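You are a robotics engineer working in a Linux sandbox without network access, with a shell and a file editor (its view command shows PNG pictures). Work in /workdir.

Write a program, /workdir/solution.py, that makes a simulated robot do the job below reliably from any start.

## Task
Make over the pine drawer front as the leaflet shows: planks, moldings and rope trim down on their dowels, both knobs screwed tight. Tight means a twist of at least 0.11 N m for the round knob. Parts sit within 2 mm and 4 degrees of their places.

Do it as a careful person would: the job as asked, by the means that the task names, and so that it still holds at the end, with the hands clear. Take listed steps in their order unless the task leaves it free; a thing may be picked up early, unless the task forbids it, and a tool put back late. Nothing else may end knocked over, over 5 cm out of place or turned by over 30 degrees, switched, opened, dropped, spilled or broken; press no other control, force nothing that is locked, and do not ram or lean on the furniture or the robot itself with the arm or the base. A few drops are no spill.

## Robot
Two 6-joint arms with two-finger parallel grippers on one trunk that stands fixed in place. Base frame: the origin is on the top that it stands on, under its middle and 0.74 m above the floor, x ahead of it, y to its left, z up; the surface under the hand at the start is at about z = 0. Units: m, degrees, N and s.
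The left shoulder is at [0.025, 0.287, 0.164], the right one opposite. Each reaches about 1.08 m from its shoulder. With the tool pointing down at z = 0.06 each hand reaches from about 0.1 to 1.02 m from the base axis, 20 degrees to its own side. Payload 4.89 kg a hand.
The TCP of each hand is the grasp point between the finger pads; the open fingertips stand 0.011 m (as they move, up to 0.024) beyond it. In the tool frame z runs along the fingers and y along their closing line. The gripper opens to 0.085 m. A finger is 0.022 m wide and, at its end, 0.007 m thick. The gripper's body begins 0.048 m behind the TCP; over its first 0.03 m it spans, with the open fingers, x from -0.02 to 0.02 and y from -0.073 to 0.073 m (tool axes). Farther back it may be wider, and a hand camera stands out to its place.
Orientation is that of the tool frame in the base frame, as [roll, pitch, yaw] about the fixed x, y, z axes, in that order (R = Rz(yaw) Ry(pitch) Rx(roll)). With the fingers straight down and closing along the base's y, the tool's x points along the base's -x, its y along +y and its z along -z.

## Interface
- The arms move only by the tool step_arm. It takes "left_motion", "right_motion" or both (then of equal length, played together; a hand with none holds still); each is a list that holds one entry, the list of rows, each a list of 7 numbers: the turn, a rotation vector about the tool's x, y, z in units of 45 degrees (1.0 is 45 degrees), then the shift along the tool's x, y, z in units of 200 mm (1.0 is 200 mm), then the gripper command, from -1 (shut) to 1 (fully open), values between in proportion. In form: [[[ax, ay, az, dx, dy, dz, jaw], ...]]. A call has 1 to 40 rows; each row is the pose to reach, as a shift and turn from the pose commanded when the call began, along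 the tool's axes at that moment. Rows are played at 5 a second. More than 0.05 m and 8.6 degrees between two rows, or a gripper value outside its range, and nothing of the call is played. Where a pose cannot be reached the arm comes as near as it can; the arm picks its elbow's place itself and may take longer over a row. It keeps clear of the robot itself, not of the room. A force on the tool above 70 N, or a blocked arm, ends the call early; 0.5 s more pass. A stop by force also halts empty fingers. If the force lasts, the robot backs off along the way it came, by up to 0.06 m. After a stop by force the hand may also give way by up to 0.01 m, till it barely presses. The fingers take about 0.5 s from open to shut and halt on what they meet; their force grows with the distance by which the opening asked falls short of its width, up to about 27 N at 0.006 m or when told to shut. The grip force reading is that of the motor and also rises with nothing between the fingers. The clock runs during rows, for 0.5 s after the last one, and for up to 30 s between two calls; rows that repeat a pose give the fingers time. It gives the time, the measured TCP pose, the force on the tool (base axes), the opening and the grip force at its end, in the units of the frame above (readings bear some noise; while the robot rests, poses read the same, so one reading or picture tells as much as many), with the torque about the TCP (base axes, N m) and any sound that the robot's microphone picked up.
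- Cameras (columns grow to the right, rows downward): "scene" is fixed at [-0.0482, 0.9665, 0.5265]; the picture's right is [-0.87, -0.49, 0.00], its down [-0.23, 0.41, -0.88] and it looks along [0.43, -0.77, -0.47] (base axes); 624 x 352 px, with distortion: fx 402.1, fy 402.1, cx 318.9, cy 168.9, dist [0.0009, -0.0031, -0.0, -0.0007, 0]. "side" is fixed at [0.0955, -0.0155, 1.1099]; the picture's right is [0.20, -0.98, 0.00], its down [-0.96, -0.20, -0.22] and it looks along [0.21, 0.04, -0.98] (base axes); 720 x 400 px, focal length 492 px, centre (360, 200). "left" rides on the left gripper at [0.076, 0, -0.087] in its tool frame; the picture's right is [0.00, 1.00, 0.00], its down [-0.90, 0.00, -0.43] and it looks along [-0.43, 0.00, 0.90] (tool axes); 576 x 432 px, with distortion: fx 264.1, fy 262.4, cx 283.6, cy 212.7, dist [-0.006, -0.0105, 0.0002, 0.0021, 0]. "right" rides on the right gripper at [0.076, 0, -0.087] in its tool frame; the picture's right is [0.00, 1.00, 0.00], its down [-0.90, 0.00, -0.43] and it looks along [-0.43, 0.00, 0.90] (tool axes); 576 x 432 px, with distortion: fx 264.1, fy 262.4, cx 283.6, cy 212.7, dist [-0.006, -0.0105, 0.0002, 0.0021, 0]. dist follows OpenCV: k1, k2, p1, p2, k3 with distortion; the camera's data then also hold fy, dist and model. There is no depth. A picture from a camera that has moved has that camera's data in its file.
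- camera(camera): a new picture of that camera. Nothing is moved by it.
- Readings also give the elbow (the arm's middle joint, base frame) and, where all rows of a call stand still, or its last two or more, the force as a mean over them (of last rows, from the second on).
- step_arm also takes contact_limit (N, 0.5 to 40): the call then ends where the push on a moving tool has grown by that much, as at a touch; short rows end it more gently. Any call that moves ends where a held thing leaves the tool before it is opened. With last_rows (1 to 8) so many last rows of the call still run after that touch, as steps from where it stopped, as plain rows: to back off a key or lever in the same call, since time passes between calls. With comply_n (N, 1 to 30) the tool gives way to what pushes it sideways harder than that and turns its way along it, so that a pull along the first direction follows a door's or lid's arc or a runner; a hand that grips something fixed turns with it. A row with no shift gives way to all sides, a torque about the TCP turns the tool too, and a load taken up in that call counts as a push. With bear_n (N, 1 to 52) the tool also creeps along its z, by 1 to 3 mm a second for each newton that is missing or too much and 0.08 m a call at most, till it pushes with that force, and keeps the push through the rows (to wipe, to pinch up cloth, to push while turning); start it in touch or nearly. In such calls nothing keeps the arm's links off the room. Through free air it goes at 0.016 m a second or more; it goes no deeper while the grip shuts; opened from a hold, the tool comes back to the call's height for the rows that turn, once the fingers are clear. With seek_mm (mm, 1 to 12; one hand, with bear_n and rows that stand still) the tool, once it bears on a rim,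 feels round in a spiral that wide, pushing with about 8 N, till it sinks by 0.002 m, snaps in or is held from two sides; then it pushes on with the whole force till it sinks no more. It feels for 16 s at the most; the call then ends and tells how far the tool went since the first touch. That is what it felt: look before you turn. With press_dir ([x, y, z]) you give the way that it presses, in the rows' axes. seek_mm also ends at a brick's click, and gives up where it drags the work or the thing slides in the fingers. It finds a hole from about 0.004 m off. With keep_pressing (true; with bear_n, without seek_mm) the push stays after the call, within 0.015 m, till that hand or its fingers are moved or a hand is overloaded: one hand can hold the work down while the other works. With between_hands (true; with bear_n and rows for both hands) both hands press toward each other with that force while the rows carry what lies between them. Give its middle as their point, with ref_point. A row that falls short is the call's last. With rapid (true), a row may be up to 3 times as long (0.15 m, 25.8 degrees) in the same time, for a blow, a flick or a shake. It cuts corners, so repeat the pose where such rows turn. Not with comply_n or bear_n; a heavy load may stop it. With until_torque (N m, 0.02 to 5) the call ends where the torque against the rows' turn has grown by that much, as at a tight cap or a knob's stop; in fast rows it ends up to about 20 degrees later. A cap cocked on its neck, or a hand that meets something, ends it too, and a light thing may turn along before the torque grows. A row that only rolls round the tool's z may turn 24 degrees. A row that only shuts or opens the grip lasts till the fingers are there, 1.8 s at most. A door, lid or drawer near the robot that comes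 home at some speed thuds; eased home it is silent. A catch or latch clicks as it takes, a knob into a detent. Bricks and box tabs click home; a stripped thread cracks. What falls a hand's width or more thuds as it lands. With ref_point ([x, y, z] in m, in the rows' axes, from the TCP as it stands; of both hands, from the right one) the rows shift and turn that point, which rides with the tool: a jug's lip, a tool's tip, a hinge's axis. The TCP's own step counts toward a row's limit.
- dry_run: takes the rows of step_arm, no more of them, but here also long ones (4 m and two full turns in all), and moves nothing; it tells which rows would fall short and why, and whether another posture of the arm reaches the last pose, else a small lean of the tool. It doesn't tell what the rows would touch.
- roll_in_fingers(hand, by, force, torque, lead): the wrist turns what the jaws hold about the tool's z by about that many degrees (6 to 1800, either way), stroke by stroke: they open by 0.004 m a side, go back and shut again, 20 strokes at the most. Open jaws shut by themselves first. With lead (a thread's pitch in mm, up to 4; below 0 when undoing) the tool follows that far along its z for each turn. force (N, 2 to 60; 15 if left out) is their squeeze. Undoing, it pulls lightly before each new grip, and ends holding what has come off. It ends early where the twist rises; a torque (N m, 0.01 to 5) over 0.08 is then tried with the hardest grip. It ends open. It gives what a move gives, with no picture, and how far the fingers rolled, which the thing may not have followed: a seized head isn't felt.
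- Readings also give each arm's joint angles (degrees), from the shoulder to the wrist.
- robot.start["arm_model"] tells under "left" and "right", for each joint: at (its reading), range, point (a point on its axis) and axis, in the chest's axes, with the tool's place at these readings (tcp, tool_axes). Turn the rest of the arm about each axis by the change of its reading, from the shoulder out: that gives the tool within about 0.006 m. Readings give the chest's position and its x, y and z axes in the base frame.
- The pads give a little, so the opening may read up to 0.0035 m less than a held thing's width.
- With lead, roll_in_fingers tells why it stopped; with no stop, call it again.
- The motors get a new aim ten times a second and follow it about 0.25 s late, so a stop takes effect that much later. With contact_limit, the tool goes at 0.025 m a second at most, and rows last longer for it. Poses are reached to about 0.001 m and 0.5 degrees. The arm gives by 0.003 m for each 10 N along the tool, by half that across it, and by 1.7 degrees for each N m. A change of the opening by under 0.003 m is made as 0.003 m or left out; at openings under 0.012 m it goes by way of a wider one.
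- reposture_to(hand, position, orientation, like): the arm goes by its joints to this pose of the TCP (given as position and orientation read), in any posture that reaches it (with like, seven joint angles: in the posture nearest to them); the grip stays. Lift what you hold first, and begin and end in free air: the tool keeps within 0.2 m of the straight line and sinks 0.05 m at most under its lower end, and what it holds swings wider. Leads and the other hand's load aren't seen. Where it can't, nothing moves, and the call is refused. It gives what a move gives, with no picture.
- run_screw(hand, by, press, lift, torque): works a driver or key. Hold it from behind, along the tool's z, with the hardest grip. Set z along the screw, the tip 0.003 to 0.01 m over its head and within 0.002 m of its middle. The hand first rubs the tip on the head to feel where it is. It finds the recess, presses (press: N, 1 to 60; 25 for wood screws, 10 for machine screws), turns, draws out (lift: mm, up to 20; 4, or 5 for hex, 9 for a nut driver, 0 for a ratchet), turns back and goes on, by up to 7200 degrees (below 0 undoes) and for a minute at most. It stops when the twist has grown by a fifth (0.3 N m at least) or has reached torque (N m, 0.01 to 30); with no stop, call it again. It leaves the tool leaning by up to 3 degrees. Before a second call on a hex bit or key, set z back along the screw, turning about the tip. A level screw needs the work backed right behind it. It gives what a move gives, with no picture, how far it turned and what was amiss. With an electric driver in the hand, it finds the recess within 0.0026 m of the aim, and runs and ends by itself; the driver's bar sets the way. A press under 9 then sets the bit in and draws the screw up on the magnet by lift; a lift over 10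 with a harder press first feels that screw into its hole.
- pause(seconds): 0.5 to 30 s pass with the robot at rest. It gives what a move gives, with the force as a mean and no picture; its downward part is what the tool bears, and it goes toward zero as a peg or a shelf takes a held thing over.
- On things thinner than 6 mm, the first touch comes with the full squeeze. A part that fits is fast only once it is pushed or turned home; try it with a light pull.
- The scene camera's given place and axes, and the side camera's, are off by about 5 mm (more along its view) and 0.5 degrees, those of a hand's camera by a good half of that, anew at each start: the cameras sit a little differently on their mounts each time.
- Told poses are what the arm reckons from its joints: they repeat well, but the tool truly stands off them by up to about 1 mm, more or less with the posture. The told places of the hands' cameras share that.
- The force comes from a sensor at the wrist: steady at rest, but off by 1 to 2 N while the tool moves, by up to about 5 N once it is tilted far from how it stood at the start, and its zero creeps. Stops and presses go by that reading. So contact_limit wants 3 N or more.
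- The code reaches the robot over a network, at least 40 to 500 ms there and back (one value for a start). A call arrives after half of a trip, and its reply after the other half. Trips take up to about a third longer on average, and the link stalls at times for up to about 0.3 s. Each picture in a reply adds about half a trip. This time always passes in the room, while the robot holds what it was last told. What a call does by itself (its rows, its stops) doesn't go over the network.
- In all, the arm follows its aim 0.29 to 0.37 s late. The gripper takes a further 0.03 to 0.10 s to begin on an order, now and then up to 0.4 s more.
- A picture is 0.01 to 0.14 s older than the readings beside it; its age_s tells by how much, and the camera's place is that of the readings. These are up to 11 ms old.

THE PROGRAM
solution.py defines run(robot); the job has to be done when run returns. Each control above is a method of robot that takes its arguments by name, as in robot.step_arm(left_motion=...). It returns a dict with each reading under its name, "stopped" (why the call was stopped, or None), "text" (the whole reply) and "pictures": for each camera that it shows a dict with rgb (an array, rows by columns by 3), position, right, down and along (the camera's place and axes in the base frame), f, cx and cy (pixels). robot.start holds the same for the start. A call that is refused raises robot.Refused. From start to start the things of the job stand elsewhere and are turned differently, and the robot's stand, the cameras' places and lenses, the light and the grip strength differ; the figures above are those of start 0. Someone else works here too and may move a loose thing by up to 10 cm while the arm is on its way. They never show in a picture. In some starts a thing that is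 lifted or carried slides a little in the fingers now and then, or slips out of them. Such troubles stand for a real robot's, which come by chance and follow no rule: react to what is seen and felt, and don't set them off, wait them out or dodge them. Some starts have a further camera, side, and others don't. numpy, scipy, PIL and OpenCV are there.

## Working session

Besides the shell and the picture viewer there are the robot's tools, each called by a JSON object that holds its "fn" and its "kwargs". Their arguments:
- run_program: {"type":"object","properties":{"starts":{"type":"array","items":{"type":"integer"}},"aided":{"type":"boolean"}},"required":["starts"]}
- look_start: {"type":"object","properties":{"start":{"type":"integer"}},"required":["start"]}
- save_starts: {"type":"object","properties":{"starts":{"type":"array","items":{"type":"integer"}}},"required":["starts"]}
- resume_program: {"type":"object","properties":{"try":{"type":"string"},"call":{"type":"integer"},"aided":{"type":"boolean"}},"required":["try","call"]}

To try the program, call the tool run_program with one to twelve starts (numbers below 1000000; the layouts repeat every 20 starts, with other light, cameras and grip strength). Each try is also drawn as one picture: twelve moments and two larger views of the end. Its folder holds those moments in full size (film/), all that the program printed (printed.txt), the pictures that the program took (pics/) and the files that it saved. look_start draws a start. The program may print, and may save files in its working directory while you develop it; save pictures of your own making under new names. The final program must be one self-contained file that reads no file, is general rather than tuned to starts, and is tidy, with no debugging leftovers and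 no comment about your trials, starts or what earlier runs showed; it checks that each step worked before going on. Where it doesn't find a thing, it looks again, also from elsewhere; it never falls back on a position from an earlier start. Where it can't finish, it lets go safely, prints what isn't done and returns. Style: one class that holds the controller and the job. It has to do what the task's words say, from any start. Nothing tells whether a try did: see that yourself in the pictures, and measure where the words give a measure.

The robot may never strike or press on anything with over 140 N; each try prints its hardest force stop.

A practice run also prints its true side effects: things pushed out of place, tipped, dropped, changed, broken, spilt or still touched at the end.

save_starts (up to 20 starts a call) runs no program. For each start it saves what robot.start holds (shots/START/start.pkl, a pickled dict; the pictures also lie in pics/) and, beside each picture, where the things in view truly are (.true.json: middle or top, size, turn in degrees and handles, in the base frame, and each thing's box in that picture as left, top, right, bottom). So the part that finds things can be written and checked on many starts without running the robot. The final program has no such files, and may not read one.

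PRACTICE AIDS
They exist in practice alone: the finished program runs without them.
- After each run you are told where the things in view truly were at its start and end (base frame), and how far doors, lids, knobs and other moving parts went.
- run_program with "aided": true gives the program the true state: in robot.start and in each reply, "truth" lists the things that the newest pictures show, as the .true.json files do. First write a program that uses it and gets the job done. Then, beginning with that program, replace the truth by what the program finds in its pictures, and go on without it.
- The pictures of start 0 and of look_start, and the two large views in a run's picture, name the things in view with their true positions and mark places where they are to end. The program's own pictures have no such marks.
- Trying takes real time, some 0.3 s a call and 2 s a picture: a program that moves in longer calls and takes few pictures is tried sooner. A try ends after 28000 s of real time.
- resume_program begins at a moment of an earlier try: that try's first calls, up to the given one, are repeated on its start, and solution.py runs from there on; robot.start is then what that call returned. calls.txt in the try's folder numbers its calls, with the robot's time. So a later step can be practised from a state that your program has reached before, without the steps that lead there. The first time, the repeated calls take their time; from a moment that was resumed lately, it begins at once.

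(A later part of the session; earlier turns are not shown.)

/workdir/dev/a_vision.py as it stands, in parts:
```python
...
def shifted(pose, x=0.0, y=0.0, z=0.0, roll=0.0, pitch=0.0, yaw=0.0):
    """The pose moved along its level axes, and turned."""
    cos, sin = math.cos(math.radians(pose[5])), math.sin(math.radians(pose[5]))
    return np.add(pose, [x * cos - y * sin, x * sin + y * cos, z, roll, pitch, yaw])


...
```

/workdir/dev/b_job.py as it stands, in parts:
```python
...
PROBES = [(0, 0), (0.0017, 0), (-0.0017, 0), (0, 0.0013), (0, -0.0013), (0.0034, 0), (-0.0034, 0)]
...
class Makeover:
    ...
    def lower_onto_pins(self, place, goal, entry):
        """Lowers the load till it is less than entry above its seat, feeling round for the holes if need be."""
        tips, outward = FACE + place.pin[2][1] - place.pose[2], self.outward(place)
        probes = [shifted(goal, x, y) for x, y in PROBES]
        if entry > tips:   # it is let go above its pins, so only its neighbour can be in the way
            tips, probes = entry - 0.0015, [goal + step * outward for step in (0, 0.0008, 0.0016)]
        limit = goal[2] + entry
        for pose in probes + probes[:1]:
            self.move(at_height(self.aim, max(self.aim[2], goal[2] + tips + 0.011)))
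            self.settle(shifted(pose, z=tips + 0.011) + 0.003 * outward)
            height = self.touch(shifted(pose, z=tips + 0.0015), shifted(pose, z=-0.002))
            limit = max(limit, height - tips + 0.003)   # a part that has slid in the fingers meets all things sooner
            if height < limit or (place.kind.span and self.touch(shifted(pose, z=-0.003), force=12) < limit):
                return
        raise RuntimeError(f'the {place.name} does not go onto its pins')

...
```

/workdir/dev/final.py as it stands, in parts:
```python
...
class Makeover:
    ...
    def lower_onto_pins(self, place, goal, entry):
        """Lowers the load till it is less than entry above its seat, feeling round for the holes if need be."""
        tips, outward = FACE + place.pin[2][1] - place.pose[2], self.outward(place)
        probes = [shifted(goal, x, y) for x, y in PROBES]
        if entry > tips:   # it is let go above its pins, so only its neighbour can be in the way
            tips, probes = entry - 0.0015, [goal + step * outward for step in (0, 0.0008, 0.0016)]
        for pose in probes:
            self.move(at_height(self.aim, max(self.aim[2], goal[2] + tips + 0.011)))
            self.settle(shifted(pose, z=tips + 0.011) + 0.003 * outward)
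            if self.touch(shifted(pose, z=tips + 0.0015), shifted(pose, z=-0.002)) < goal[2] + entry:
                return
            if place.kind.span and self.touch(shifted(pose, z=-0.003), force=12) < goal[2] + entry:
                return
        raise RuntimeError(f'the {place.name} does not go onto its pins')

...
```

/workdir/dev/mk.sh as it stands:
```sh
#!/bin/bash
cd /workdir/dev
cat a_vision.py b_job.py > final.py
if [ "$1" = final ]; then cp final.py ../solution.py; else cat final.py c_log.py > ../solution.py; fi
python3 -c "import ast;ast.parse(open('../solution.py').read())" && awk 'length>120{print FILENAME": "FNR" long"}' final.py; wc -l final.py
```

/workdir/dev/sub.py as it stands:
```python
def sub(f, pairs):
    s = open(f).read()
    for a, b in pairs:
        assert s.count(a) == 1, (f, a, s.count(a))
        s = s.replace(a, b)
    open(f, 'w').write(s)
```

```bash
cd /workdir/dev; python3 - <<'E'
from sub import sub
sub('b_job.py',[("""        probes = [shifted(goal, x, y) for x, y in PROBES]
""","""        probes = [shifted(goal, x, y) for x, y in PROBES] + [shifted(goal, yaw=turn) for turn in (0.5, -0.5, 0)]
"""),("for pose in probes + probes[:1]:","for pose in probes:")])
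E
grep -n "def shifted" -A6 a_vision.py; ./mk.sh
```

```text
141:def shifted(pose, x=0.0, y=0.0, z=0.0, roll=0.0, pitch=0.0, yaw=0.0):
142-    """The pose moved along its level axes, and turned."""
143-    cos, sin = math.cos(math.radians(pose[5])), math.sin(math.radians(pose[5]))
144-    return np.add(pose, [x * cos - y * sin, x * sin + y * cos, z, roll, pitch, yaw])
145-
146-
147-def backed(pose, distance):
1384 final.py
```

{"fn": "run_program", "kwargs": {"starts": [120,124,129,121,9,29,49,69,4,44], "aided": true}}

```text
start 120: the program ran to its end; ended at 1613 s after 786 calls; force stops 0; side effects: none; picture: runs/050_start120/film.png
truly, at the start (base frame, m): pine drawer front middle [0.298, 0.073, 0.028], turned -89.0 degrees; long molding middle [0.429, 0.075, 0.018], turned -89.0 degrees; long molding middle [0.483, 0.077, 0.018], turned 91.0 degrees; short molding middle [0.298, -0.147, 0.018], turned -179.0 degrees; short molding middle [0.299, -0.203, 0.018], turned 1.0 degrees; drilled plank middle [0.345, 0.369, 0.015], turned 1.0 degrees; dark plank middle [0.346, 0.302, 0.015], turned 1.0 degrees; dark plank middle [0.356, 0.532, 0.014], turned 13.0 degrees; rope trim middle [0.371, -0.271, 0.017], turned 1.0 degrees; round knob middle [0.433, -0.145, 0.026], turned -89.0 degrees; round knob middle [0.435, -0.206, 0.026], turned -89.0 degrees; drawer front leaflet middle [0.678, 0.113, 0.133], turned -89.0 degrees; drawer front work board middle [0.363, 0.074, 0.005], turned -89.0 degrees
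truly, at the end (base frame, m): pine drawer front middle [0.296, 0.071, 0.028], turned -89.0 degrees; long molding middle [0.368, 0.072, 0.036], turned 91.0 degrees; long molding middle [0.24, 0.07, 0.036], turned -89.0 degrees; short molding middle [0.301, 0.23, 0.036], turned -179.0 degrees; short molding middle [0.307, -0.089, 0.036], turned 1.0 degrees; drilled plank middle [0.304, 0.07, 0.033], turned -89.0 degrees; dark plank middle [0.339, 0.071, 0.033], turned -89.0 degrees; dark plank middle [0.269, 0.07, 0.033], turned -89.0 degrees; rope trim middle [0.22, 0.069, 0.035], turned 91.0 degrees; round knob middle [0.302, 0.156, 0.056], turned -6.0 degrees; round knob middle [0.305, -0.014, 0.056], turned -53.0 degrees
dark plank: stopped in row 5 (left hand): the held thing left the tool; the commanded pose is now the measured one
dark plank: the dark plank has moved
dark plank: the dark plank lay askew and is laid flat first
dark plank: no dark plank is found
long molding: stopped in row 12 (right hand): the held thing left the tool; the commanded pose is now the measured one
long molding: the long molding lay askew and is laid flat first
laying aside: stopped in row 7 (right hand): the held thing left the tool; the commanded pose is now the measured one
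The drawer front is made over.

start 124: the program ran to its end; ended at 1281 s after 549 calls; force stops 0; side effects: none; picture: runs/050_start124/film.png
truly, at the start (base frame, m): pine drawer front middle [0.325, 0.022, 0.028], turned -91.0 degrees; long molding middle [0.456, 0.021, 0.018], turned -91.0 degrees; long molding middle [0.509, 0.02, 0.018], turned 89.0 degrees; short molding middle [0.318, -0.198, 0.018], turned 179.0 degrees; short molding middle [0.317, -0.253, 0.018], turned -1.0 degrees; drilled plank middle [0.382, 0.316, 0.015], turned -1.0 degrees; dark plank middle [0.381, 0.249, 0.015], turned -1.0 degrees; dark plank middle [0.382, 0.383, 0.015], turned -1.0 degrees; rope trim middle [0.386, -0.324, 0.017], turned -1.0 degrees; round knob middle [0.453, -0.199, 0.026], turned -91.0 degrees; round knob middle [0.452, -0.261, 0.026], turned -91.0 degrees; drawer front leaflet middle [0.684, 0.039, 0.133], turned -90.0 degrees; drawer front work board middle [0.39, 0.021, 0.005], turned -91.0 degrees
truly, at the end (base frame, m): pine drawer front middle [0.32, 0.02, 0.028], turned -91.0 degrees; long molding middle [0.264, 0.021, 0.036], turned -91.0 degrees; long molding middle [0.393, 0.018, 0.036], turned 89.0 degrees; short molding middle [0.332, 0.179, 0.036], turned 179.0 degrees; short molding middle [0.325, -0.139, 0.036], turned -1.0 degrees; drilled plank middle [0.329, 0.019, 0.033], turned -91.0 degrees; dark plank middle [0.294, 0.02, 0.033], turned -91.0 degrees; dark plank middle [0.364, 0.019, 0.033], turned -91.0 degrees; rope trim middle [0.245, 0.022, 0.035], turned 88.0 degrees; round knob middle [0.33, 0.105, 0.056], turned -148.0 degrees; round knob middle [0.327, -0.065, 0.056], turned -147.0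 degrees
long molding: stopped in row 4 (right hand): the held thing left the tool; the commanded pose is now the measured one
The drawer front is made over.

start 129: the program ran to its end; ended at 1168 s after 496 calls; force stops 0; side effects: none; picture: runs/050_start129/film.png
truly, at the start (base frame, m): pine drawer front middle [0.293, 0.072, 0.028], turned -91.0 degrees; long molding middle [0.424, 0.07, 0.018], turned -91.0 degrees; long molding middle [0.478, 0.07, 0.018], turned 89.0 degrees; short molding middle [0.286, -0.148, 0.018], turned 179.0 degrees; short molding middle [0.285, -0.203, 0.018], turned -1.0 degrees; drilled plank middle [0.35, 0.366, 0.015], turned -1.0 degrees; dark plank middle [0.349, 0.299, 0.015], turned -1.0 degrees; dark plank middle [0.35, 0.433, 0.015], turned -1.0 degrees; rope trim middle [0.374, -0.263, 0.017], turned 178.0 degrees; round knob middle [0.421, -0.15, 0.026], turned -91.0 degrees; round knob middle [0.42, -0.212, 0.026], turned -91.0 degrees; drawer front leaflet middle [0.668, 0.064, 0.133], turned -88.0 degrees; drawer front work board middle [0.358, 0.071, 0.005], turned -91.0 degrees
truly, at the end (base frame, m): pine drawer front middle [0.291, 0.069, 0.028], turned -91.0 degrees; long molding middle [0.363, 0.068, 0.036], turned 89.0 degrees; long molding middle [0.235, 0.071, 0.036], turned -91.0 degrees; short molding middle [0.301, 0.229, 0.036], turned 179.0 degrees; short molding middle [0.296, -0.089, 0.036], turned -1.0 degrees; drilled plank middle [0.299, 0.069, 0.033], turned -91.0 degrees; dark plank middle [0.334, 0.069, 0.033], turned -91.0 degrees; dark plank middle [0.264, 0.07, 0.033], turned -91.0 degrees; rope trim middle [0.215, 0.071, 0.035], turned -91.0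 degrees; round knob middle [0.3, 0.154, 0.056], turned -143.0 degrees; round knob middle [0.297, -0.016, 0.056], turned -136.0 degrees
The drawer front is made over.

start 121: the program ran to its end; ended at 1603 s after 604 calls; force stops 0; side effects: none; picture: runs/050_start121/film.png
truly, at the start (base frame, m): pine drawer front middle [0.297, 0.081, 0.028], turned -93.0 degrees; long molding middle [0.427, 0.074, 0.018], turned -93.0 degrees; long molding middle [0.481, 0.072, 0.018], turned 87.0 degrees; short molding middle [0.28, -0.138, 0.018], turned 177.0 degrees; short molding middle [0.277, -0.194, 0.018], turned -3.0 degrees; drilled plank middle [0.365, 0.373, 0.015], turned -3.0 degrees; dark plank middle [0.361, 0.306, 0.015], turned -3.0 degrees; dark plank middle [0.368, 0.44, 0.015], turned -3.0 degrees; rope trim middle [0.344, -0.267, 0.017], turned -3.0 degrees; round knob middle [0.415, -0.145, 0.026], turned -93.0 degrees; round knob middle [0.412, -0.207, 0.026], turned -93.0 degrees; drawer front leaflet middle [0.673, 0.071, 0.133], turned -90.0 degrees; drawer front work board middle [0.361, 0.078, 0.005], turned -93.0 degrees
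truly, at the end (base frame, m): pine drawer front middle [0.294, 0.079, 0.028], turned -93.0 degrees; long molding middle [0.366, 0.075, 0.036], turned 87.0 degrees; long molding middle [0.237, 0.083, 0.036], turned -93.0 degrees; short molding middle [0.292, -0.08, 0.036], turned -4.0 degrees; short molding middle [0.311, 0.238, 0.036], turned 177.0 degrees; drilled plank middle [0.302, 0.079, 0.033], turned -94.0 degrees; dark plank middle [0.337, 0.077, 0.033], turned -93.0 degrees; dark plank middle [0.267, 0.081, 0.033], turned -94.0 degrees; rope trim middle [0.218, 0.084, 0.035], turned 86.0 degrees; round knob middle [0.307, 0.164, 0.056], turned -157.0 degrees; round knob middle [0.297, -0.006, 0.056], turned -79.0 degrees
dark plank: stopped in row 5 (left hand): the held thing left the tool; the commanded pose is now the measured one
rope trim: the rope trim has moved
The drawer front is made over.

start 9: the program ran to its end; ended at 1815 s after 802 calls; force stops 0; side effects: none; picture: runs/050_start9/film.png
truly, at the start (base frame, m): pine drawer front middle [0.293, 0.072, 0.028], turned -91.0 degrees; long molding middle [0.424, 0.07, 0.018], turned -91.0 degrees; long molding middle [0.478, 0.07, 0.018], turned 89.0 degrees; short molding middle [0.286, -0.148, 0.018], turned 179.0 degrees; short molding middle [0.285, -0.203, 0.018], turned -1.0 degrees; drilled plank middle [0.35, 0.366, 0.015], turned -1.0 degrees; dark plank middle [0.349, 0.299, 0.015], turned -1.0 degrees; dark plank middle [0.35, 0.433, 0.015], turned -1.0 degrees; rope trim middle [0.374, -0.263, 0.017], turned 178.0 degrees; round knob middle [0.421, -0.149, 0.026], turned -91.0 degrees; round knob middle [0.42, -0.211, 0.026], turned -91.0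 degrees; drawer front leaflet middle [0.667, 0.064, 0.133], turned -88.0 degrees; drawer front work board middle [0.358, 0.071, 0.005], turned -91.0 degrees
truly, at the end (base frame, m): pine drawer front middle [0.292, 0.069, 0.028], turned -91.0 degrees; long molding middle [0.364, 0.067, 0.036], turned 89.0 degrees; long molding middle [0.236, 0.07, 0.036], turned -91.0 degrees; short molding middle [0.303, 0.228, 0.036], turned 179.0 degrees; short molding middle [0.297, -0.09, 0.036], turned -1.0 degrees; drilled plank middle [0.3, 0.069, 0.033], turned -91.0 degrees; dark plank middle [0.265, 0.07, 0.033], turned -91.0 degrees; dark plank middle [0.335, 0.068, 0.033], turned -91.0 degrees; rope trim middle [0.217, 0.071, 0.035], turned 89.0 degrees; round knob middle [0.302, 0.154, 0.056], turned -142.0 degrees; round knob middle [0.298, -0.016, 0.056], turned -96.0 degrees
long molding: the long molding is not down
long molding: the long molding lay askew and is laid flat first
rope trim: stopped in row 5 (right hand): the held thing left the tool; the commanded pose is now the measured one
rope trim: the rope trim lay askew and is laid flat first
rope trim: the rope trim lay askew and is laid flat first
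The drawer front is made over.

start 29: the program ran to its end; ended at 1132 s after 510 calls; force stops 0; side effects: none; picture: runs/050_start29/film.png
truly, at the start (base frame, m): pine drawer front middle [0.293, 0.072, 0.028], turned -91.0 degrees; long molding middle [0.424, 0.07, 0.018], turned -91.0 degrees; long molding middle [0.478, 0.07, 0.018], turned 89.0 degrees; short molding middle [0.286, -0.148, 0.018], turned 179.0 degrees; short molding middle [0.285, -0.203, 0.018], turned -1.0 degrees; drilled plank middle [0.35, 0.366, 0.015], turned -1.0 degrees; dark plank middle [0.349, 0.299, 0.015], turned -1.0 degrees; dark plank middle [0.35, 0.433, 0.015], turned -1.0 degrees; rope trim middle [0.374, -0.263, 0.017], turned 178.0 degrees; round knob middle [0.421, -0.149, 0.026], turned -91.0 degrees; round knob middle [0.42, -0.211, 0.026], turned -91.0 degrees; drawer front leaflet middle [0.667, 0.064, 0.133], turned -88.0 degrees; drawer front work board middle [0.358, 0.071, 0.005], turned -91.0 degrees
truly, at the end (base frame, m): pine drawer front middle [0.292, 0.071, 0.028], turned -91.0 degrees; long molding middle [0.364, 0.07, 0.036], turned 89.0 degrees; long molding middle [0.236, 0.072, 0.036], turned -91.0 degrees; short molding middle [0.302, 0.23, 0.036], turned 180.0 degrees; short molding middle [0.298, -0.088, 0.036], turned 0.0 degrees; drilled plank middle [0.3, 0.071, 0.033], turned -91.0 degrees; dark plank middle [0.265, 0.071, 0.033], turned -91.0 degrees; dark plank middle [0.335, 0.071, 0.033], turned -91.0 degrees; rope trim middle [0.217, 0.072, 0.035], turned -91.0 degrees; round knob middle [0.301, 0.156, 0.056], turned -157.0 degrees; round knob middle [0.299, -0.014, 0.056], turned -112.0 degrees
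The drawer front is made over.

start 49: the program ran to its end; ended at 1209 s after 551 calls; force stops 0; side effects: none; picture: runs/050_start49/film.png
truly, at the start (base frame, m): pine drawer front middle [0.293, 0.072, 0.028], turned -91.0 degrees; long molding middle [0.424, 0.07, 0.018], turned -91.0 degrees; long molding middle [0.478, 0.07, 0.018], turned 89.0 degrees; short molding middle [0.286, -0.148, 0.018], turned 179.0 degrees; short molding middle [0.285, -0.203, 0.018], turned -1.0 degrees; drilled plank middle [0.35, 0.366, 0.015], turned -1.0 degrees; dark plank middle [0.349, 0.299, 0.015], turned -1.0 degrees; dark plank middle [0.35, 0.433, 0.015], turned -1.0 degrees; rope trim middle [0.374, -0.263, 0.017], turned 178.0 degrees; round knob middle [0.421, -0.15, 0.026], turned -91.0 degrees; round knob middle [0.42, -0.212, 0.026], turned -91.0 degrees; drawer front leaflet middle [0.668, 0.064, 0.133], turned -88.0 degrees; drawer front work board middle [0.358, 0.071, 0.005], turned -91.0 degrees
truly, at the end (base frame, m): pine drawer front middle [0.291, 0.071, 0.028], turned -91.0 degrees; long molding middle [0.363, 0.069, 0.036], turned 89.0 degrees; long molding middle [0.235, 0.072, 0.036], turned -91.0 degrees; short molding middle [0.303, 0.23, 0.036], turned 179.0 degrees; short molding middle [0.296, -0.089, 0.036], turned -1.0 degrees; drilled plank middle [0.3, 0.071, 0.033], turned -91.0 degrees; dark plank middle [0.335, 0.069, 0.033], turned -91.0 degrees; dark plank middle [0.264, 0.071, 0.033], turned -91.0 degrees; rope trim middle [0.216, 0.072, 0.035], turned -91.0 degrees; round knob middle [0.301, 0.155, 0.056], turned -6.0 degrees; round knob middle [0.298, -0.015, 0.056], turned -75.0 degrees
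rope trim: stopped in row 4 (right hand): the held thing left the tool; the commanded pose is now the measured one
knob: the drawer front is not where it was
The drawer front is made over.

start 69: the program ran to its end; ended at 1268 s after 506 calls; force stops 0; side effects: none; picture: runs/050_start69/film.png
truly, at the start (base frame, m): pine drawer front middle [0.293, 0.072, 0.028], turned -91.0 degrees; long molding middle [0.424, 0.07, 0.018], turned -91.0 degrees; long molding middle [0.478, 0.07, 0.018], turned 89.0 degrees; short molding middle [0.286, -0.148, 0.018], turned 179.0 degrees; short molding middle [0.285, -0.203, 0.018], turned -1.0 degrees; drilled plank middle [0.35, 0.366, 0.015], turned -1.0 degrees; dark plank middle [0.349, 0.299, 0.015], turned -1.0 degrees; dark plank middle [0.35, 0.433, 0.015], turned -1.0 degrees; rope trim middle [0.374, -0.263, 0.017], turned 178.0 degrees; round knob middle [0.421, -0.15, 0.026], turned -91.0 degrees; round knob middle [0.42, -0.212, 0.026], turned -91.0 degrees; drawer front leaflet middle [0.668, 0.064, 0.133], turned -88.0 degrees; drawer front work board middle [0.358, 0.071, 0.005], turned -91.0 degrees
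truly, at the end (base frame, m): pine drawer front middle [0.292, 0.072, 0.028], turned -91.0 degrees; long molding middle [0.236, 0.073, 0.036], turned -91.0 degrees; long molding middle [0.364, 0.07, 0.036], turned 89.0 degrees; short molding middle [0.303, 0.231, 0.036], turned 179.0 degrees; short molding middle [0.297, -0.088, 0.036], turned -1.0 degrees; drilled plank middle [0.3, 0.071, 0.033], turned -91.0 degrees; dark plank middle [0.335, 0.071, 0.033], turned -91.0 degrees; dark plank middle [0.265, 0.072, 0.033], turned -91.0 degrees; rope trim middle [0.216, 0.073, 0.035], turned -91.0 degrees; round knob middle [0.301, 0.157, 0.056], turned -142.0 degrees; round knob middle [0.298, -0.013, 0.056], turned -140.0 degrees
The drawer front is made over.

start 4: the program ran to its end; ended at 1261 s after 558 calls; force stops 0; side effects: none; picture: runs/050_start4/film.png
truly, at the start (base frame, m): pine drawer front middle [0.325, 0.022, 0.028], turned -91.0 degrees; long molding middle [0.456, 0.021, 0.018], turned -91.0 degrees; long molding middle [0.509, 0.02, 0.018], turned 89.0 degrees; short molding middle [0.318, -0.198, 0.018], turned 179.0 degrees; short molding middle [0.317, -0.253, 0.018], turned -1.0 degrees; drilled plank middle [0.382, 0.317, 0.015], turned -1.0 degrees; dark plank middle [0.381, 0.25, 0.015], turned -1.0 degrees; dark plank middle [0.382, 0.384, 0.015], turned -1.0 degrees; rope trim middle [0.386, -0.324, 0.017], turned -1.0 degrees; round knob middle [0.453, -0.199, 0.026], turned -91.0 degrees; round knob middle [0.452, -0.261, 0.026], turned -91.0 degrees; drawer front leaflet middle [0.684, 0.039, 0.133], turned -90.0 degrees; drawer front work board middle [0.39, 0.021, 0.005], turned -91.0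 degrees
truly, at the end (base frame, m): pine drawer front middle [0.321, 0.02, 0.028], turned -91.0 degrees; long molding middle [0.265, 0.022, 0.036], turned -91.0 degrees; long molding middle [0.393, 0.019, 0.036], turned 89.0 degrees; short molding middle [0.326, -0.139, 0.036], turned -1.0 degrees; short molding middle [0.332, 0.179, 0.036], turned 179.0 degrees; drilled plank middle [0.329, 0.02, 0.033], turned -91.0 degrees; dark plank middle [0.364, 0.019, 0.033], turned -91.0 degrees; dark plank middle [0.294, 0.021, 0.033], turned -91.0 degrees; rope trim middle [0.246, 0.022, 0.035], turned 89.0 degrees; round knob middle [0.331, 0.105, 0.056], turned -147.0 degrees; round knob middle [0.328, -0.065, 0.056], turned -73.0 degrees
dark plank: stopped in row 5 (left hand): the held thing left the tool; the commanded pose is now the measured one
The drawer front is made over.

start 44: the program ran to its end; ended at 1802 s after 703 calls; force stops 0; side effects: none; picture: runs/050_start44/film.png
truly, at the start (base frame, m): pine drawer front middle [0.325, 0.022, 0.028], turned -91.0 degrees; long molding middle [0.456, 0.021, 0.018], turned -91.0 degrees; long molding middle [0.509, 0.02, 0.018], turned 89.0 degrees; short molding middle [0.318, -0.198, 0.018], turned 179.0 degrees; short molding middle [0.317, -0.253, 0.018], turned -1.0 degrees; drilled plank middle [0.382, 0.316, 0.015], turned -1.0 degrees; dark plank middle [0.381, 0.249, 0.015], turned -1.0 degrees; dark plank middle [0.382, 0.383, 0.015], turned -1.0 degrees; rope trim middle [0.386, -0.324, 0.017], turned -1.0 degrees; round knob middle [0.453, -0.199, 0.026], turned -91.0 degrees; round knob middle [0.452, -0.261, 0.026], turned -91.0 degrees; drawer front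 leaflet middle [0.684, 0.039, 0.133], turned -90.0 degrees; drawer front work board middle [0.39, 0.021, 0.005], turned -91.0 degrees
truly, at the end (base frame, m): pine drawer front middle [0.322, 0.02, 0.028], turned -91.0 degrees; long molding middle [0.394, 0.018, 0.036], turned 89.0 degrees; long molding middle [0.266, 0.021, 0.036], turned -91.0 degrees; short molding middle [0.327, -0.14, 0.036], turned -1.0 degrees; short molding middle [0.333, 0.179, 0.036], turned 179.0 degrees; drilled plank middle [0.33, 0.02, 0.033], turned -91.0 degrees; dark plank middle [0.365, 0.019, 0.033], turned -91.0 degrees; dark plank middle [0.295, 0.02, 0.033], turned -91.0 degrees; rope trim middle [0.246, 0.021, 0.035], turned 89.0 degrees; round knob middle [0.329, -0.065, 0.056], turned -80.0 degrees; round knob middle [0.332, 0.105, 0.056], turned -88.0 degrees
dark plank: stopped in row 4 (left hand): the held thing left the tool; the commanded pose is now the measured one
drilled plank: stopped in row 8 (left hand): the held thing left the tool; the commanded pose is now the measured one
drilled plank: the drilled plank lay askew and is laid flat first
drilled plank: stopped in row 4 (left hand): the held thing left the tool; the commanded pose is now the measured one
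The drawer front is made over.
```

```bash
cd /workdir/runs; n=$(grep -n "is not down" 050_start9/log.txt | head -1 | cut -d: -f1); sed -n "$((n-32)),$((n+30))p" 050_start9/log.txt | grep -v stock| cut -c1-200; cd ../dev; python3 t33.py ../runs/050_* | cut -c1-400
```

```text
[361]   held [-0.0, 0.0, -33.1, 0.0, -0.0, -0.0] 0.0218
[364] > set_bar long molding call 199
[364] > check_level call 199
[364]   fit [56] chg [0.0, -0.0, -0.3, 0.0, -0.4, -0.0] doubt [0.0, 0.0, 1.7] share 1.00 ends 0.00 pins 0 bias 0.20
[372]   fit [57] chg [0.2, -0.6, 0.0, 0.0, 0.0, 0.1] doubt [0.0, 0.1, 0.0] share 1.00 ends 0.00 pins 5 bias 0.04
[382]   touch above end 5.0 stopped [365.2, 71.0, 63.1, 0.0, 0.0, 89.5] off [0.1, -0.1] [0.8, -0.6, 0.0] 0.0218
[382] > let_go call 209
[385] > press_home long molding call 211
[391]   touch above end 7.0 stopped [364.0, -29.1, 67.8, -0.1, 0.0, 89.2] off [-0.1, -0.1] [0.3, -0.8, 1.4] 0.0
[398]   touch above end 7.0 stopped [365.6, 171.0, 67.8, 0.2, 0.0, 89.6] off [-0.4, -0.0] [0.2, -0.3, 0.9] 0.0
[402]   fit [58] chg [0.2, 0.3, 0.0, 0.0, 0.0, -0.0] doubt [0.0, 0.1, 0.0] share 1.00 ends 0.00 pins 8 bias 0.29
[402] === fill long molding call 219 shot 59
[402] > find long molding call 219
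[417]   fit [59, 60, 61, 62, 63, 64] chg [-0.1, 0.6, 0.0, 0.0, 0.0, 0.1] doubt [0.1, 0.0, 0.0] share 0.98 ends 0.99 pins 0 bias -0.03
[417]   fit [59, 60, 61, 62, 63, 64] chg [-4.0, 0.2, 0.0, 0.0, 0.0, 0.1] doubt [0.3, 0.0, 0.0] share 0.75 ends 0.16 pins 0 bias -0.40
[417]   identified [59, 60, 61, 62, 63, 64] ('long molding', [477.4, 69.9, 17.5, 0.0, 0.0, 89.3], 'flat') truth ('long molding', [0.478, 0.07, 0.018], 89.0, 0)
[417] > pick long molding  call 231
[428]   touch above end 0.1 free [477.9, 69.9, 41.2, 0.0, 0.0, -90.8] off [0.5, -0.0] [0.2, -0.6, -0.2] 0.034
[433] > check_unmoved long molding call 238
[433]   fit [65] chg [0.0, 0.7, 0.0, 0.0, 0.0, 0.0] doubt [0.0, 0.0, 0.0] share 0.96 ends 0.00 pins 0 bias 0.05
[435]   held [-0.0, 0.0, -32.7, 0.0, 0.0, -180.0] 0.0218
[438] > set_bar long molding call 242
[438] > check_level call 242
[438]   fit [66] chg [0.0, 0.2, -0.4, 0.0, -0.0, 0.2] doubt [0.0, 0.0, 1.7] share 0.96 ends 0.00 pins 0 bias 0.22
[447]   fit [67] chg [-0.0, -0.1, 0.0, 0.0, 0.0, -0.0] doubt [0.1, 0.1, 0.0] share 1.00 ends 0.00 pins 4 bias 0.11
[460]   touch above end 5.4 stopped [237.9, 72.5, 63.1, -0.1, 0.2, 89.5] off [0.6, 0.3] [0.3, -0.6, 0.1] 0.0218
[460] > let_go call 254
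[463] > press_home long molding call 256
[468]   touch above end 14.1 stopped [235.6, -28.0, 74.9, -0.1, 0.0, 89.5] off [-0.7, -0.2] [-0.4, -1.2, 1.4] 0.0
[475]   touch above end 0.4 free [239.5, 172.4, 61.2, 0.1, -0.1, 89.0] off [1.1, 0.2] [0.3, -0.4, 1.1] 0.0
[480]   touch above end 14.0 stopped [236.8, -27.7, 74.8, 0.1, -0.1, 89.5] off [0.5, 0.1] [-0.4, -0.5, 1.0] 0.0
[487]   touch above end 5.3 stopped [238.9, 172.6, 66.1, 0.1, 0.0, 89.4] off [0.5, 0.4] [0.1, -0.8, -0.1] 0.0
[488]   !! press_home the long molding is not down
[488] > recover call 266
[494] === fill long molding call 268 shot 68
[494] > survey call 268
[524]   fit [68, 69, 70, 71, 72, 73, 74, 75, 76, 77] chg [0.5, -1.1, 0.0, 0.0, 0.0, -0.5] doubt [0.1, 0.0, 0.0] share 1.00 ends 0.99 pins 31 bias 0.04
[524] > find long molding call 289
[551]   text 297 right hand out of reach, approached as far as the arm can: row 7 (row 7: the arm would meet the other arm; short by 0.01 m and 0.0 degrees)
[557]   search 18299 [239.0, 2.9, 40.3, 81.3, 0.1, 89.3]
[557]   search 22208 [239.3, 0.6, 40.8, 113.5, 1.5, 90.0]
[557]   fit [78, 79, 80, 81, 82, 83] chg [2.7, 0.8, 0.5, -5.3, -0.7, 0.7] doubt [0.2, 0.0, 0.1] share 0.74 ends 0.28 pins 0 bias 0.01
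[557]   fit [78, 79, 80, 81, 82, 83] chg [2.1, 1.7, 1.8, 6.3, -0.2, 0.3] doubt [0.1, 0.0, 0.0] share 0.70 ends 0.18 pins 0 bias -1.04
[557]   identified [78, 79, 80, 81, 82, 83] ('long molding', [239.3, 0.6, 40.8, 66.5, -1.5, -90.0], 'ASKEW') truth ('long molding', [0.238, -0.003, 0.042], -90.0, 3)
[557] > pick long molding  call 302
[578]   touch above end -0.0 free [239.7, 1.1, 63.9, -0.0, 1.3, 90.1] off [-0.1, -0.1] [-0.1, -0.7, 0.4] 0.0357
[584] > check_unmoved long molding call 309
[586]   held [-0.1, 0.0, -32.3, 0.0, -0.0, 0.0] 0.0218
[589] > recover call 312
[589] > lay_aside call 312
[597]   touch above end 9.5 stopped [417.7, 39.8, 40.8, -0.2, 0.0, 90.1] off [-0.3, -0.3] [-0.2, -0.7, 0.5] 0.0218
[597] > let_go call 315
[605] === fill long molding call 318 shot 84
[605] > survey call 318
0 dark plank 10 extra touches [[7.2, 2.9], [11.5, 7.0]]
   mean [ 0.1   0.12 -0.04  1.    6.2   0.11] sd [0.38 0.41 0.08 0.   1.33 0.28] min pins 3.0 min share 1.0
   last [0.0, 1.5, 1.8, 2.1, 2.1, 2.1, 2.2, 2.9, 4.3, 7.0]
1 dark plank 10 extra touches [[6.1, 7.1, 12.1, 12.2, 12.7, 6.7]]
   mean [-0.04  0.03 -0.01  1.    5.4   0.1 ] sd [0.19 0.14 0.07 0.   0.66 0.33] min pins 4.0 min share 1.0
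   last [1.7, 1.8, 1.8, 1.9, 1.9, 1.9, 2.0, 2.0, 4.0, 6.7]
2 drilled plank 10 extra touches []
   mean [ 0.01  0.03 -0.01  1.    1.8   0.11] sd [0.13 0.23 0.03 0.   0.4  0.18] min pins 1.0 min share 1.0
   last [8.3, 8.5, 8.6, 8.7, 8.9, 8.9, 8.9, 8.9, 9.0, 9.5]
3 long molding 10 extra touches []
   mean [-0.15  0.05  0.    1.    4.9   0.08] sd [0.35 0.39 0.1  0.   0.3  0.2 ] min pins 4.0 min share 1.0
   last [4.1, 4.2, 4.4, 4.8, 4.9, 4.9, 5.0, 5.0, 7.2, 7.3]
4 long molding 10 extra touches []
   mean [ 0.04  0.13 -0.02  1.    4.    0.  ] sd [0.2  0.35 0.06 0.   0.   0.17] min pins 4.0 min share 0.99
   last [4.8, 4.9, 4.9, 4.9, 5.1, 5.2, 5.3, 5.4, 5.6, 6.9]
5 short molding 10 extra touches []
   mean [-0.07  0.03  0.05  0.98  2.8  -0.11] sd [0.3  0.13 0.08 0.05 0.6  0.14] min pins 2.0 min share 0.84
   last [4.2, 4.8, 4.9, 4.9, 5.0, 5.1, 5.1, 5.1, 5.2, 5.6]
6 short molding 10 extra touches [[7.7, 6.3]]
   mean [-0.13  0.17  0.01  0.98  2.7  -0.35] sd [0.24 0.37 0.07 0.03 0.46 0.27] min pins 2.0 min share 0.9
   last [4.6, 4.7, 4.7, 4.8, 4.9, 4.9, 5.1, 5.1, 5.5, 6.3]
7 rope trim 11 extra touches []
   mean [-0.25  0.05  0.05  0.99  2.09 -0.27] sd [0.16 0.25 0.07 0.01 0.29 0.29] min pins 2.0 min share 0.96
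   last [4.5, 14.4, 14.7, 14.8, 14.9, 15.2, 15.2, 15.3, 15.5, 15.8, 16.0]
8 knob 10 extra touches []
   last [7.8, 7.8, 7.8, 7.8, 7.8, 7.9, 7.9, 8.0, 8.0, 8.1]
9 knob 10 extra touches []
   last [7.6, 7.7, 7.8, 7.8, 7.9, 7.9, 8.0, 8.0, 8.0, 8.1]
```

```bash
cd /workdir/dev; sed -n 135,420p a_vision.py
```

```text
def wrap(angle, period=360.0):
    return (angle + period / 2) % period - period / 2


def shifted(pose, x=0.0, y=0.0, z=0.0, roll=0.0, pitch=0.0, yaw=0.0):
    """The pose moved along its level axes, and turned."""
    cos, sin = math.cos(math.radians(pose[5])), math.sin(math.radians(pose[5]))
    return np.add(pose, [x * cos - y * sin, x * sin + y * cos, z, roll, pitch, yaw])


def backed(pose, distance):
    """The pose moved along its own z."""
    return np.r_[carry(matrix(pose), [0, 0, distance]), pose[3:]]


def at_height(pose, z):
    return np.r_[pose[:2], z, pose[3:]]


def level(pose):
    return np.r_[pose[:3], 0, 0, pose[5]]


def end_for_end(pose):
    """The pose turned half way round its own z."""
    return np.r_[pose[:3], -pose[3], -pose[4], pose[5] + 180]


def middle_of(kind, pose):
    return backed(pose, kind.height / 2)


def bodies_at(kind, pose):
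    frame = matrix(pose)
    return [carry(frame, body) for body in kind.bodies]


def tinted(kind, pose):
    return [(kind.tint, body) for body in bodies_at(kind, pose)]


def gap(pose, length, width, points):
    """Distance, seen from above, from a rectangle to points; negative inside it."""
    cos, sin = math.cos(math.radians(pose[5])), math.sin(math.radians(pose[5]))
    local = (np.asarray(points)[..., :2] - pose[:2]) @ np.array([[cos, -sin], [sin, cos]])
    beyond = np.abs(local) - [length / 2, width / 2]
    return np.linalg.norm(np.maximum(beyond, 0), axis=-1) + np.minimum(beyond.max(-1), 0)


def pins_of(place):
    """Feet and shapes of a place's pins, in the drawer front's frame."""
    return [(shifted(place.pose, x)[:3], place.pin) for x in (-place.kind.span, place.kind.span)]


def fingertip(opening):
    """How far the fingertips stand beyond the TCP; the fingers swing on an arc."""
    return math.sqrt(0.05715 ** 2 - (opening / 2 - 0.0062) ** 2) - 0.03305


def gripper_blocks(opening):
    """Convex pieces, in the tool frame, that hide what lies behind them from the hand's camera."""
    tip, half = fingertip(opening), opening / 2
    pieces = [[(x, y, z) for x in (-0.019, 0.019) for y in (-0.04, 0.04) for z in (-0.075, -0.05)]]
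    for side in (-1, 1):
        pad = [(half, tip), (half + 0.013, tip), (half + 0.018, tip - 0.04), (half, tip - 0.04)]
        links = [(half + 0.004, tip - 0.036), (half + 0.034, tip - 0.038), (0.072, -0.075), (0.01, -0.075)]
        pieces.append([(x, side * y, z) for x in (-0.012, 0.012) for y, z in pad])
        pieces.append([(x, side * y, z) for x in (-0.016, 0.016) for y, z in links])
    return [np.array(piece) for piece in pieces]


# ---------------------------------------------------------------- pictures

def camera_frame(picture):
    frame = np.eye(4)
    frame[:3, :3] = Rotation.from_matrix(np.c_[picture['right'], picture['down'], picture['along']]).as_matrix()
    frame[:3, 3] = picture['position']
    return frame


def balanced(rgb):
    """The picture with its colour cast taken out, going by the green work board."""
    image = rgb.astype(np.float32)
    red, green, blue = np.log(cv2.blur(image, (5, 5))[::3, ::3] + 2).transpose(2, 0, 1)
    board = (green - (red + blue) / 2 > 0.085) & (green - red > 0.06) & (green > math.log(30))
    if board.sum() > 300:
        image *= np.exp([np.median((green - red)[board]) - 0.18, 0, np.median((green - blue)[board]) - 0.11],
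                        dtype=np.float32)
    return image


def make_view(picture, hand, tool, mount, opening):
    """A picture of a hand's camera, placed by the hand's pose and the camera's mount."""
    view = SimpleNamespace(image=balanced(picture['rgb']), hand=hand, tool=tool, camera=tool @ mount,
                           fx=picture['f'], fy=picture.get('fy', picture['f']), cx=picture['cx'], cy=picture['cy'],
                           dist=np.asarray(picture.get('dist', np.zeros(5)), float))
    view.gripper = cover(view, [carry(tool, piece) for piece in gripper_blocks(opening)], 4)
    return view


def project(view, points):
    """Pixels of points in the base frame."""
    local = (np.asarray(points, float) - view.camera[:3, 3]) @ view.camera[:3, :3]
    depth = np.maximum(local[..., 2], 0.004)
    x, y = local[..., 0] / depth, local[..., 1] / depth
    k1, k2, p1, p2, k3 = view.dist
    r = np.minimum(x * x + y * y, 2.5)
    gain = 1 + r * (k1 + r * (k2 + r * k3))
    near = r < 2.5
    return np.stack([view.fx * (x * gain + near * (2 * p1 * x * y + p2 * (r + 2 * x * x))) + view.cx,
                     view.fy * (y * gain + near * (2 * p2 * x * y + p1 * (r + 2 * y * y))) + view.cy], -1)


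def on_plane(view, pixel, height):
    """The point at this height that a pixel shows."""
    lens = np.array([[view.fx, 0, view.cx], [0, view.fy, view.cy], [0, 0, 1]])
    ray = view.camera[:3, :3] @ np.r_[cv2.undistortPoints(np.array([[pixel]], float), lens, view.dist)[0, 0], 1]
    return view.camera[:3, 3] + ray * (height - view.camera[2, 3]) / ray[2]


def sample(image, pixels, method=cv2.INTER_LINEAR):
    pixels = np.asarray(pixels, np.float32)
    return cv2.remap(image, pixels[..., 0], pixels[..., 1], method, borderMode=cv2.BORDER_REPLICATE)


def greenness(image):
    """Positive on the work board, about zero on grey and negative on wood."""
    return image[..., 1] - 0.7 * image[..., 0] - 0.3 * image[..., 2]


def cover(view, pieces, margin=0):
    """Mask of the pixels that these convex pieces cover."""
    mask = np.zeros(view.image.shape[:2], np.uint8)
    for piece in pieces:
        hull = cv2.convexHull(np.clip(project(view, piece), -8000, 8000).round().astype(np.int32))
        cv2.fillConvexPoly(mask, hull, 1)
    if margin:
        mask = cv2.dilate(mask, cv2.getStructuringElement(cv2.MORPH_ELLIPSE, (2 * margin + 1,) * 2))
    return mask.view(bool)


def in_sight(hidden, pixels, border=3):
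    height, width = hidden.shape
    col, row = np.moveaxis(np.round(pixels).astype(int), -1, 0)
    inside = (col >= border) & (col < width - border) & (row >= border) & (row < height - border)
    return inside & ~hidden[np.clip(row, 0, height - 1), np.clip(col, 0, width - 1)]


# ---------------------------------------------------------------- measuring a pose

def outline(view, corners, frame):
    """Points on the outline of a convex body (its own frame), their pixels, outward normals and runs."""
    pixels = project(view, carry(frame, corners))
    first = cv2.convexHull(pixels.astype(np.float32), returnPoints=False)[:, 0]
    runs = corners[np.roll(first, -1)] - corners[first]
    lengths = np.minimum(np.linalg.norm(pixels[np.roll(first, -1)] - pixels[first], axis=1), 1500)
    lengths[np.linalg.norm(runs, axis=1) < 0.05] *= 2   # short sides are few, so they are sampled densely
    marks = np.interp(np.arange(1.5, lengths.sum(), 3), np.r_[0, np.cumsum(lengths)], np.arange(len(first) + 1))
    side = np.minimum(marks.astype(int), len(first) - 1)
    points = corners[first[side]] + (marks - side)[:, None] * runs[side]
    runs = runs[side] / (np.linalg.norm(runs[side], axis=1, keepdims=True) + 1e-12)
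    at = project(view, carry(frame, points))
    along = project(view, carry(frame, points + 1e-4 * runs)) - at
    along /= np.linalg.norm(along, axis=1, keepdims=True) + 1e-12
    return points, at, np.c_[along[:, 1], -along[:, 0]], runs


def find_edges(view, at, normals, reach):
    """Along each normal: the offset of the best edge (pixels), its strength, and whether the board lies beyond."""
    steps = np.arange(-reach - 3, reach + 3.01, 0.5)
    tangents = np.c_[-normals[:, 1], normals[:, 0]]
    lines = at[:, None] + steps[None, :, None] * normals[:, None]
    colours = np.mean([sample(view.image, lines + s * tangents[:, None]) for s in (-1.5, -0.5, 0.5, 1.5)], 0)
    colours = cv2.GaussianBlur(colours, (5, 1), 1.0)
    on_board = (greenness(colours) / (colours[..., 1] + 5))[:, steps > 0].max(1) > 0.085
    change = colours[:, 6:-2] - colours[:, 2:-6]
    brightness = colours[:, 4:-4, 1] + 25
    any_edge = np.sqrt(greenness(change) ** 2 + (0.3 * change.mean(2)) ** 2
                       + (0.3 * (change[..., 0] - change[..., 2])) ** 2)
    slope = np.where(on_board[:, None], greenness(change), any_edge)
    steps = steps[4:-4]
    best = np.argmax(slope * np.exp(-0.5 * (steps / (1.2 * reach)) ** 2), 1)
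    inner = np.clip(best, 1, len(steps) - 2)
    rows = np.arange(len(at))
    before, peak, after = slope[rows, inner - 1], slope[rows, inner], slope[rows, inner + 1]
    fine = np.clip(0.5 * (after - before) / np.maximum(2 * peak - before - after, 1e-6), -1, 1)
    return steps[inner] + 0.5 * fine, np.where(best == inner, peak / brightness[rows, inner], 0), on_board


def find_pin(view, frame, shape, reach):
    """Pixel of the tip of a dowel or stud expected at this frame, and how well it matches (0 to 1)."""
    circles = [project(view, carry(frame, ring(radius, height))) for radius, height in shape]
    low, high = np.floor(np.vstack(circles).min(0)) - 3, np.ceil(np.vstack(circles).max(0)) + 3
    width, height = (high - low + 1).astype(int)
    zoom = 5
    labels = np.zeros((height * zoom, width * zoom), np.uint8)
    for label, points in enumerate((np.vstack(circles[:2]), np.vstack(circles[1:]), circles[2]), 1):
        hull = cv2.convexHull(np.round(((points - low + 0.5) * zoom - 0.5) * 16).astype(np.int32))
        cv2.fillConvexPoly(labels, hull, label, cv2.LINE_8, 4)
    ys, xs = np.mgrid[:height * zoom, :width * zoom].astype(np.float32) / zoom
    shades = [(labels == label) * ramp for label in range(4)
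              for ramp in (np.float32(1), xs - width / 2, ys - height / 2)[:1 if label == 3 else 3]]
    shades = [cv2.resize(cv2.GaussianBlur(shade, (0, 0), 0.6 * zoom), (width, height), interpolation=cv2.INTER_AREA)
              for shade in shades]
    near = cv2.dilate(cv2.resize(labels, (width, height), interpolation=cv2.INTER_NEAREST),
                      cv2.getStructuringElement(cv2.MORPH_ELLIPSE, (5, 5))) > 0
    pixels = np.argwhere(near)[:, ::-1] + low
    with_pin = np.linalg.qr(np.array([shade[near] for shade in shades], float).T)[0]
    without = np.linalg.qr(np.c_[np.ones(len(pixels)), pixels - pixels.mean(0)])[0]
    shift = np.zeros(2)
    for span, step in ((reach, 1.0), (0.75, 0.25), (0.2, 0.1)):
        grid = np.arange(-span, span + 1e-6, step)
        shifts = np.stack(np.meshgrid(grid, grid), -1).reshape(-1, 2) + shift
        seen = sample(view.image, pixels[None] + shifts[:, None], cv2.INTER_CUBIC).astype(float).transpose(0, 2, 1)
        total = (seen ** 2).sum((1, 2))
        left_over = [total - ((seen @ basis) ** 2).sum((1, 2)) for basis in (with_pin, without)]
        match = 1 - left_over[0] / (left_over[1] + 1)
        shift = shifts[np.argmax(match)]
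    return project(view, carry(frame, [0, 0, shape[2][1]])) + shift, match.max()


def observe(view, frame, bodies, pins, hiders, reach):
    """Measures the outline of convex bodies, and the pins that ride on the same frame.

    Each row holds a point of the frame, the pixel where it was seen, the direction in which that
    pixel counts, a weight (0: not found) and what it is: a side (0), an end (-1, 1) or a pin (2).
    With pins, the bodies are the drawer front's, and only upper edges against the board count.
    """
    hidden = view.gripper | cover(view, hiders, 3)
    rows = [np.zeros((0, 9))]
    for index, corners in enumerate(bodies):
        points, at, normals, runs = outline(view, corners, frame)
        keep = in_sight(hidden, at)
        if keep.any() and len(bodies) > 1:
            others = [carry(frame, body) for other, body in enumerate(bodies) if other != index]
            keep &= in_sight(cover(view, others, 1), at + 2 * normals)
        if pins:
            keep &= points[:, 2] > corners[:, 2].min() + 0.7 * np.ptp(corners[:, 2])
        if keep.any():
            offset, strength, on_board = find_edges(view, at[keep], normals[keep], reach)
            weight = np.where(strength > 0.018, np.minimum(strength / 0.05, 1), 0)
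            end = np.sign(points[keep, 0]) * (np.abs(runs[keep, 0]) < 0.9)
            found = np.c_[points[keep], at[keep] + offset[:, None] * normals[keep], normals[keep], weight, end]
            rows.append(found[on_board] if pins else found)
    for foot, shape in pins if reach <= 4 else ():
        pin = frame @ matrix(np.r_[foot, 0, 0, 0])
        around = project(view, carry(pin, np.vstack([ring(0.004, height, 6) for _, height in shape])))
        taller = [carry(frame, body) for body in bodies if body[:, 2].max() > FACE + shape[0][1] + 0.002]
        if in_sight(hidden, around, 4).all() and in_sight(cover(view, taller), around).all():
            pixel, match = find_pin(view, pin, shape, reach)
            rows += [np.r_[foot + [0, 0, shape[2][1]], pixel, way, 12 * (match > 0.75), 2][None] for way in np.eye(2)]
    return np.vstack(rows)


def misses(view, frame, rows):
    return ((project(view, carry(frame, rows[:, :3])) - rows[:, 3:5]) * rows[:, 5:7]).sum(1)


def robust_solve(residuals, start, spread, weights, scales):
    """Least squares that sheds outliers; spread is how far each value may stray from zero (0: fixed)."""
    values = np.array(start, float)
    free = np.flatnonzero(spread)
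    unit = np.asarray(spread, float)[free]
    for scale in scales:
        error = residuals(values)
        slopes = np.array([(residuals(values + np.eye(len(values))[k] * u * 1e-3) - error) / 1e-3
                           for k, u in zip(free, unit)]).T
        weight = weights / (1 + (error / scale) ** 2) ** 2
        normal = slopes.T @ (slopes * weight[:, None]) + np.eye(len(free))
        values[free] -= unit * np.linalg.solve(normal, slopes.T @ (error * weight) + values[free] / unit)
    doubt = np.zeros(len(values))
    doubt[free] = unit * np.sqrt(np.diag(np.linalg.inv(normal)))
    return values, doubt


def fit_pose(views, guess, bodies, spread, reaches=(12, 6, 3, 2), pins=(), hiders=()):
    """Refines a pose so that the thing's outline and pins fall where the pictures show them.

    Gives the pose, its change from the guess and its doubt (both along the guess's level axes), the
    share of the outline that fits, that share at the worse end, and how many pins fit.
    """
    change, spread = np.zeros(7), np.r_[spread, 0.7]   # the last value is how many pixels thinner it looks
    for reach in reaches:
        frame = matrix(shifted(guess, *change[:6]))
```

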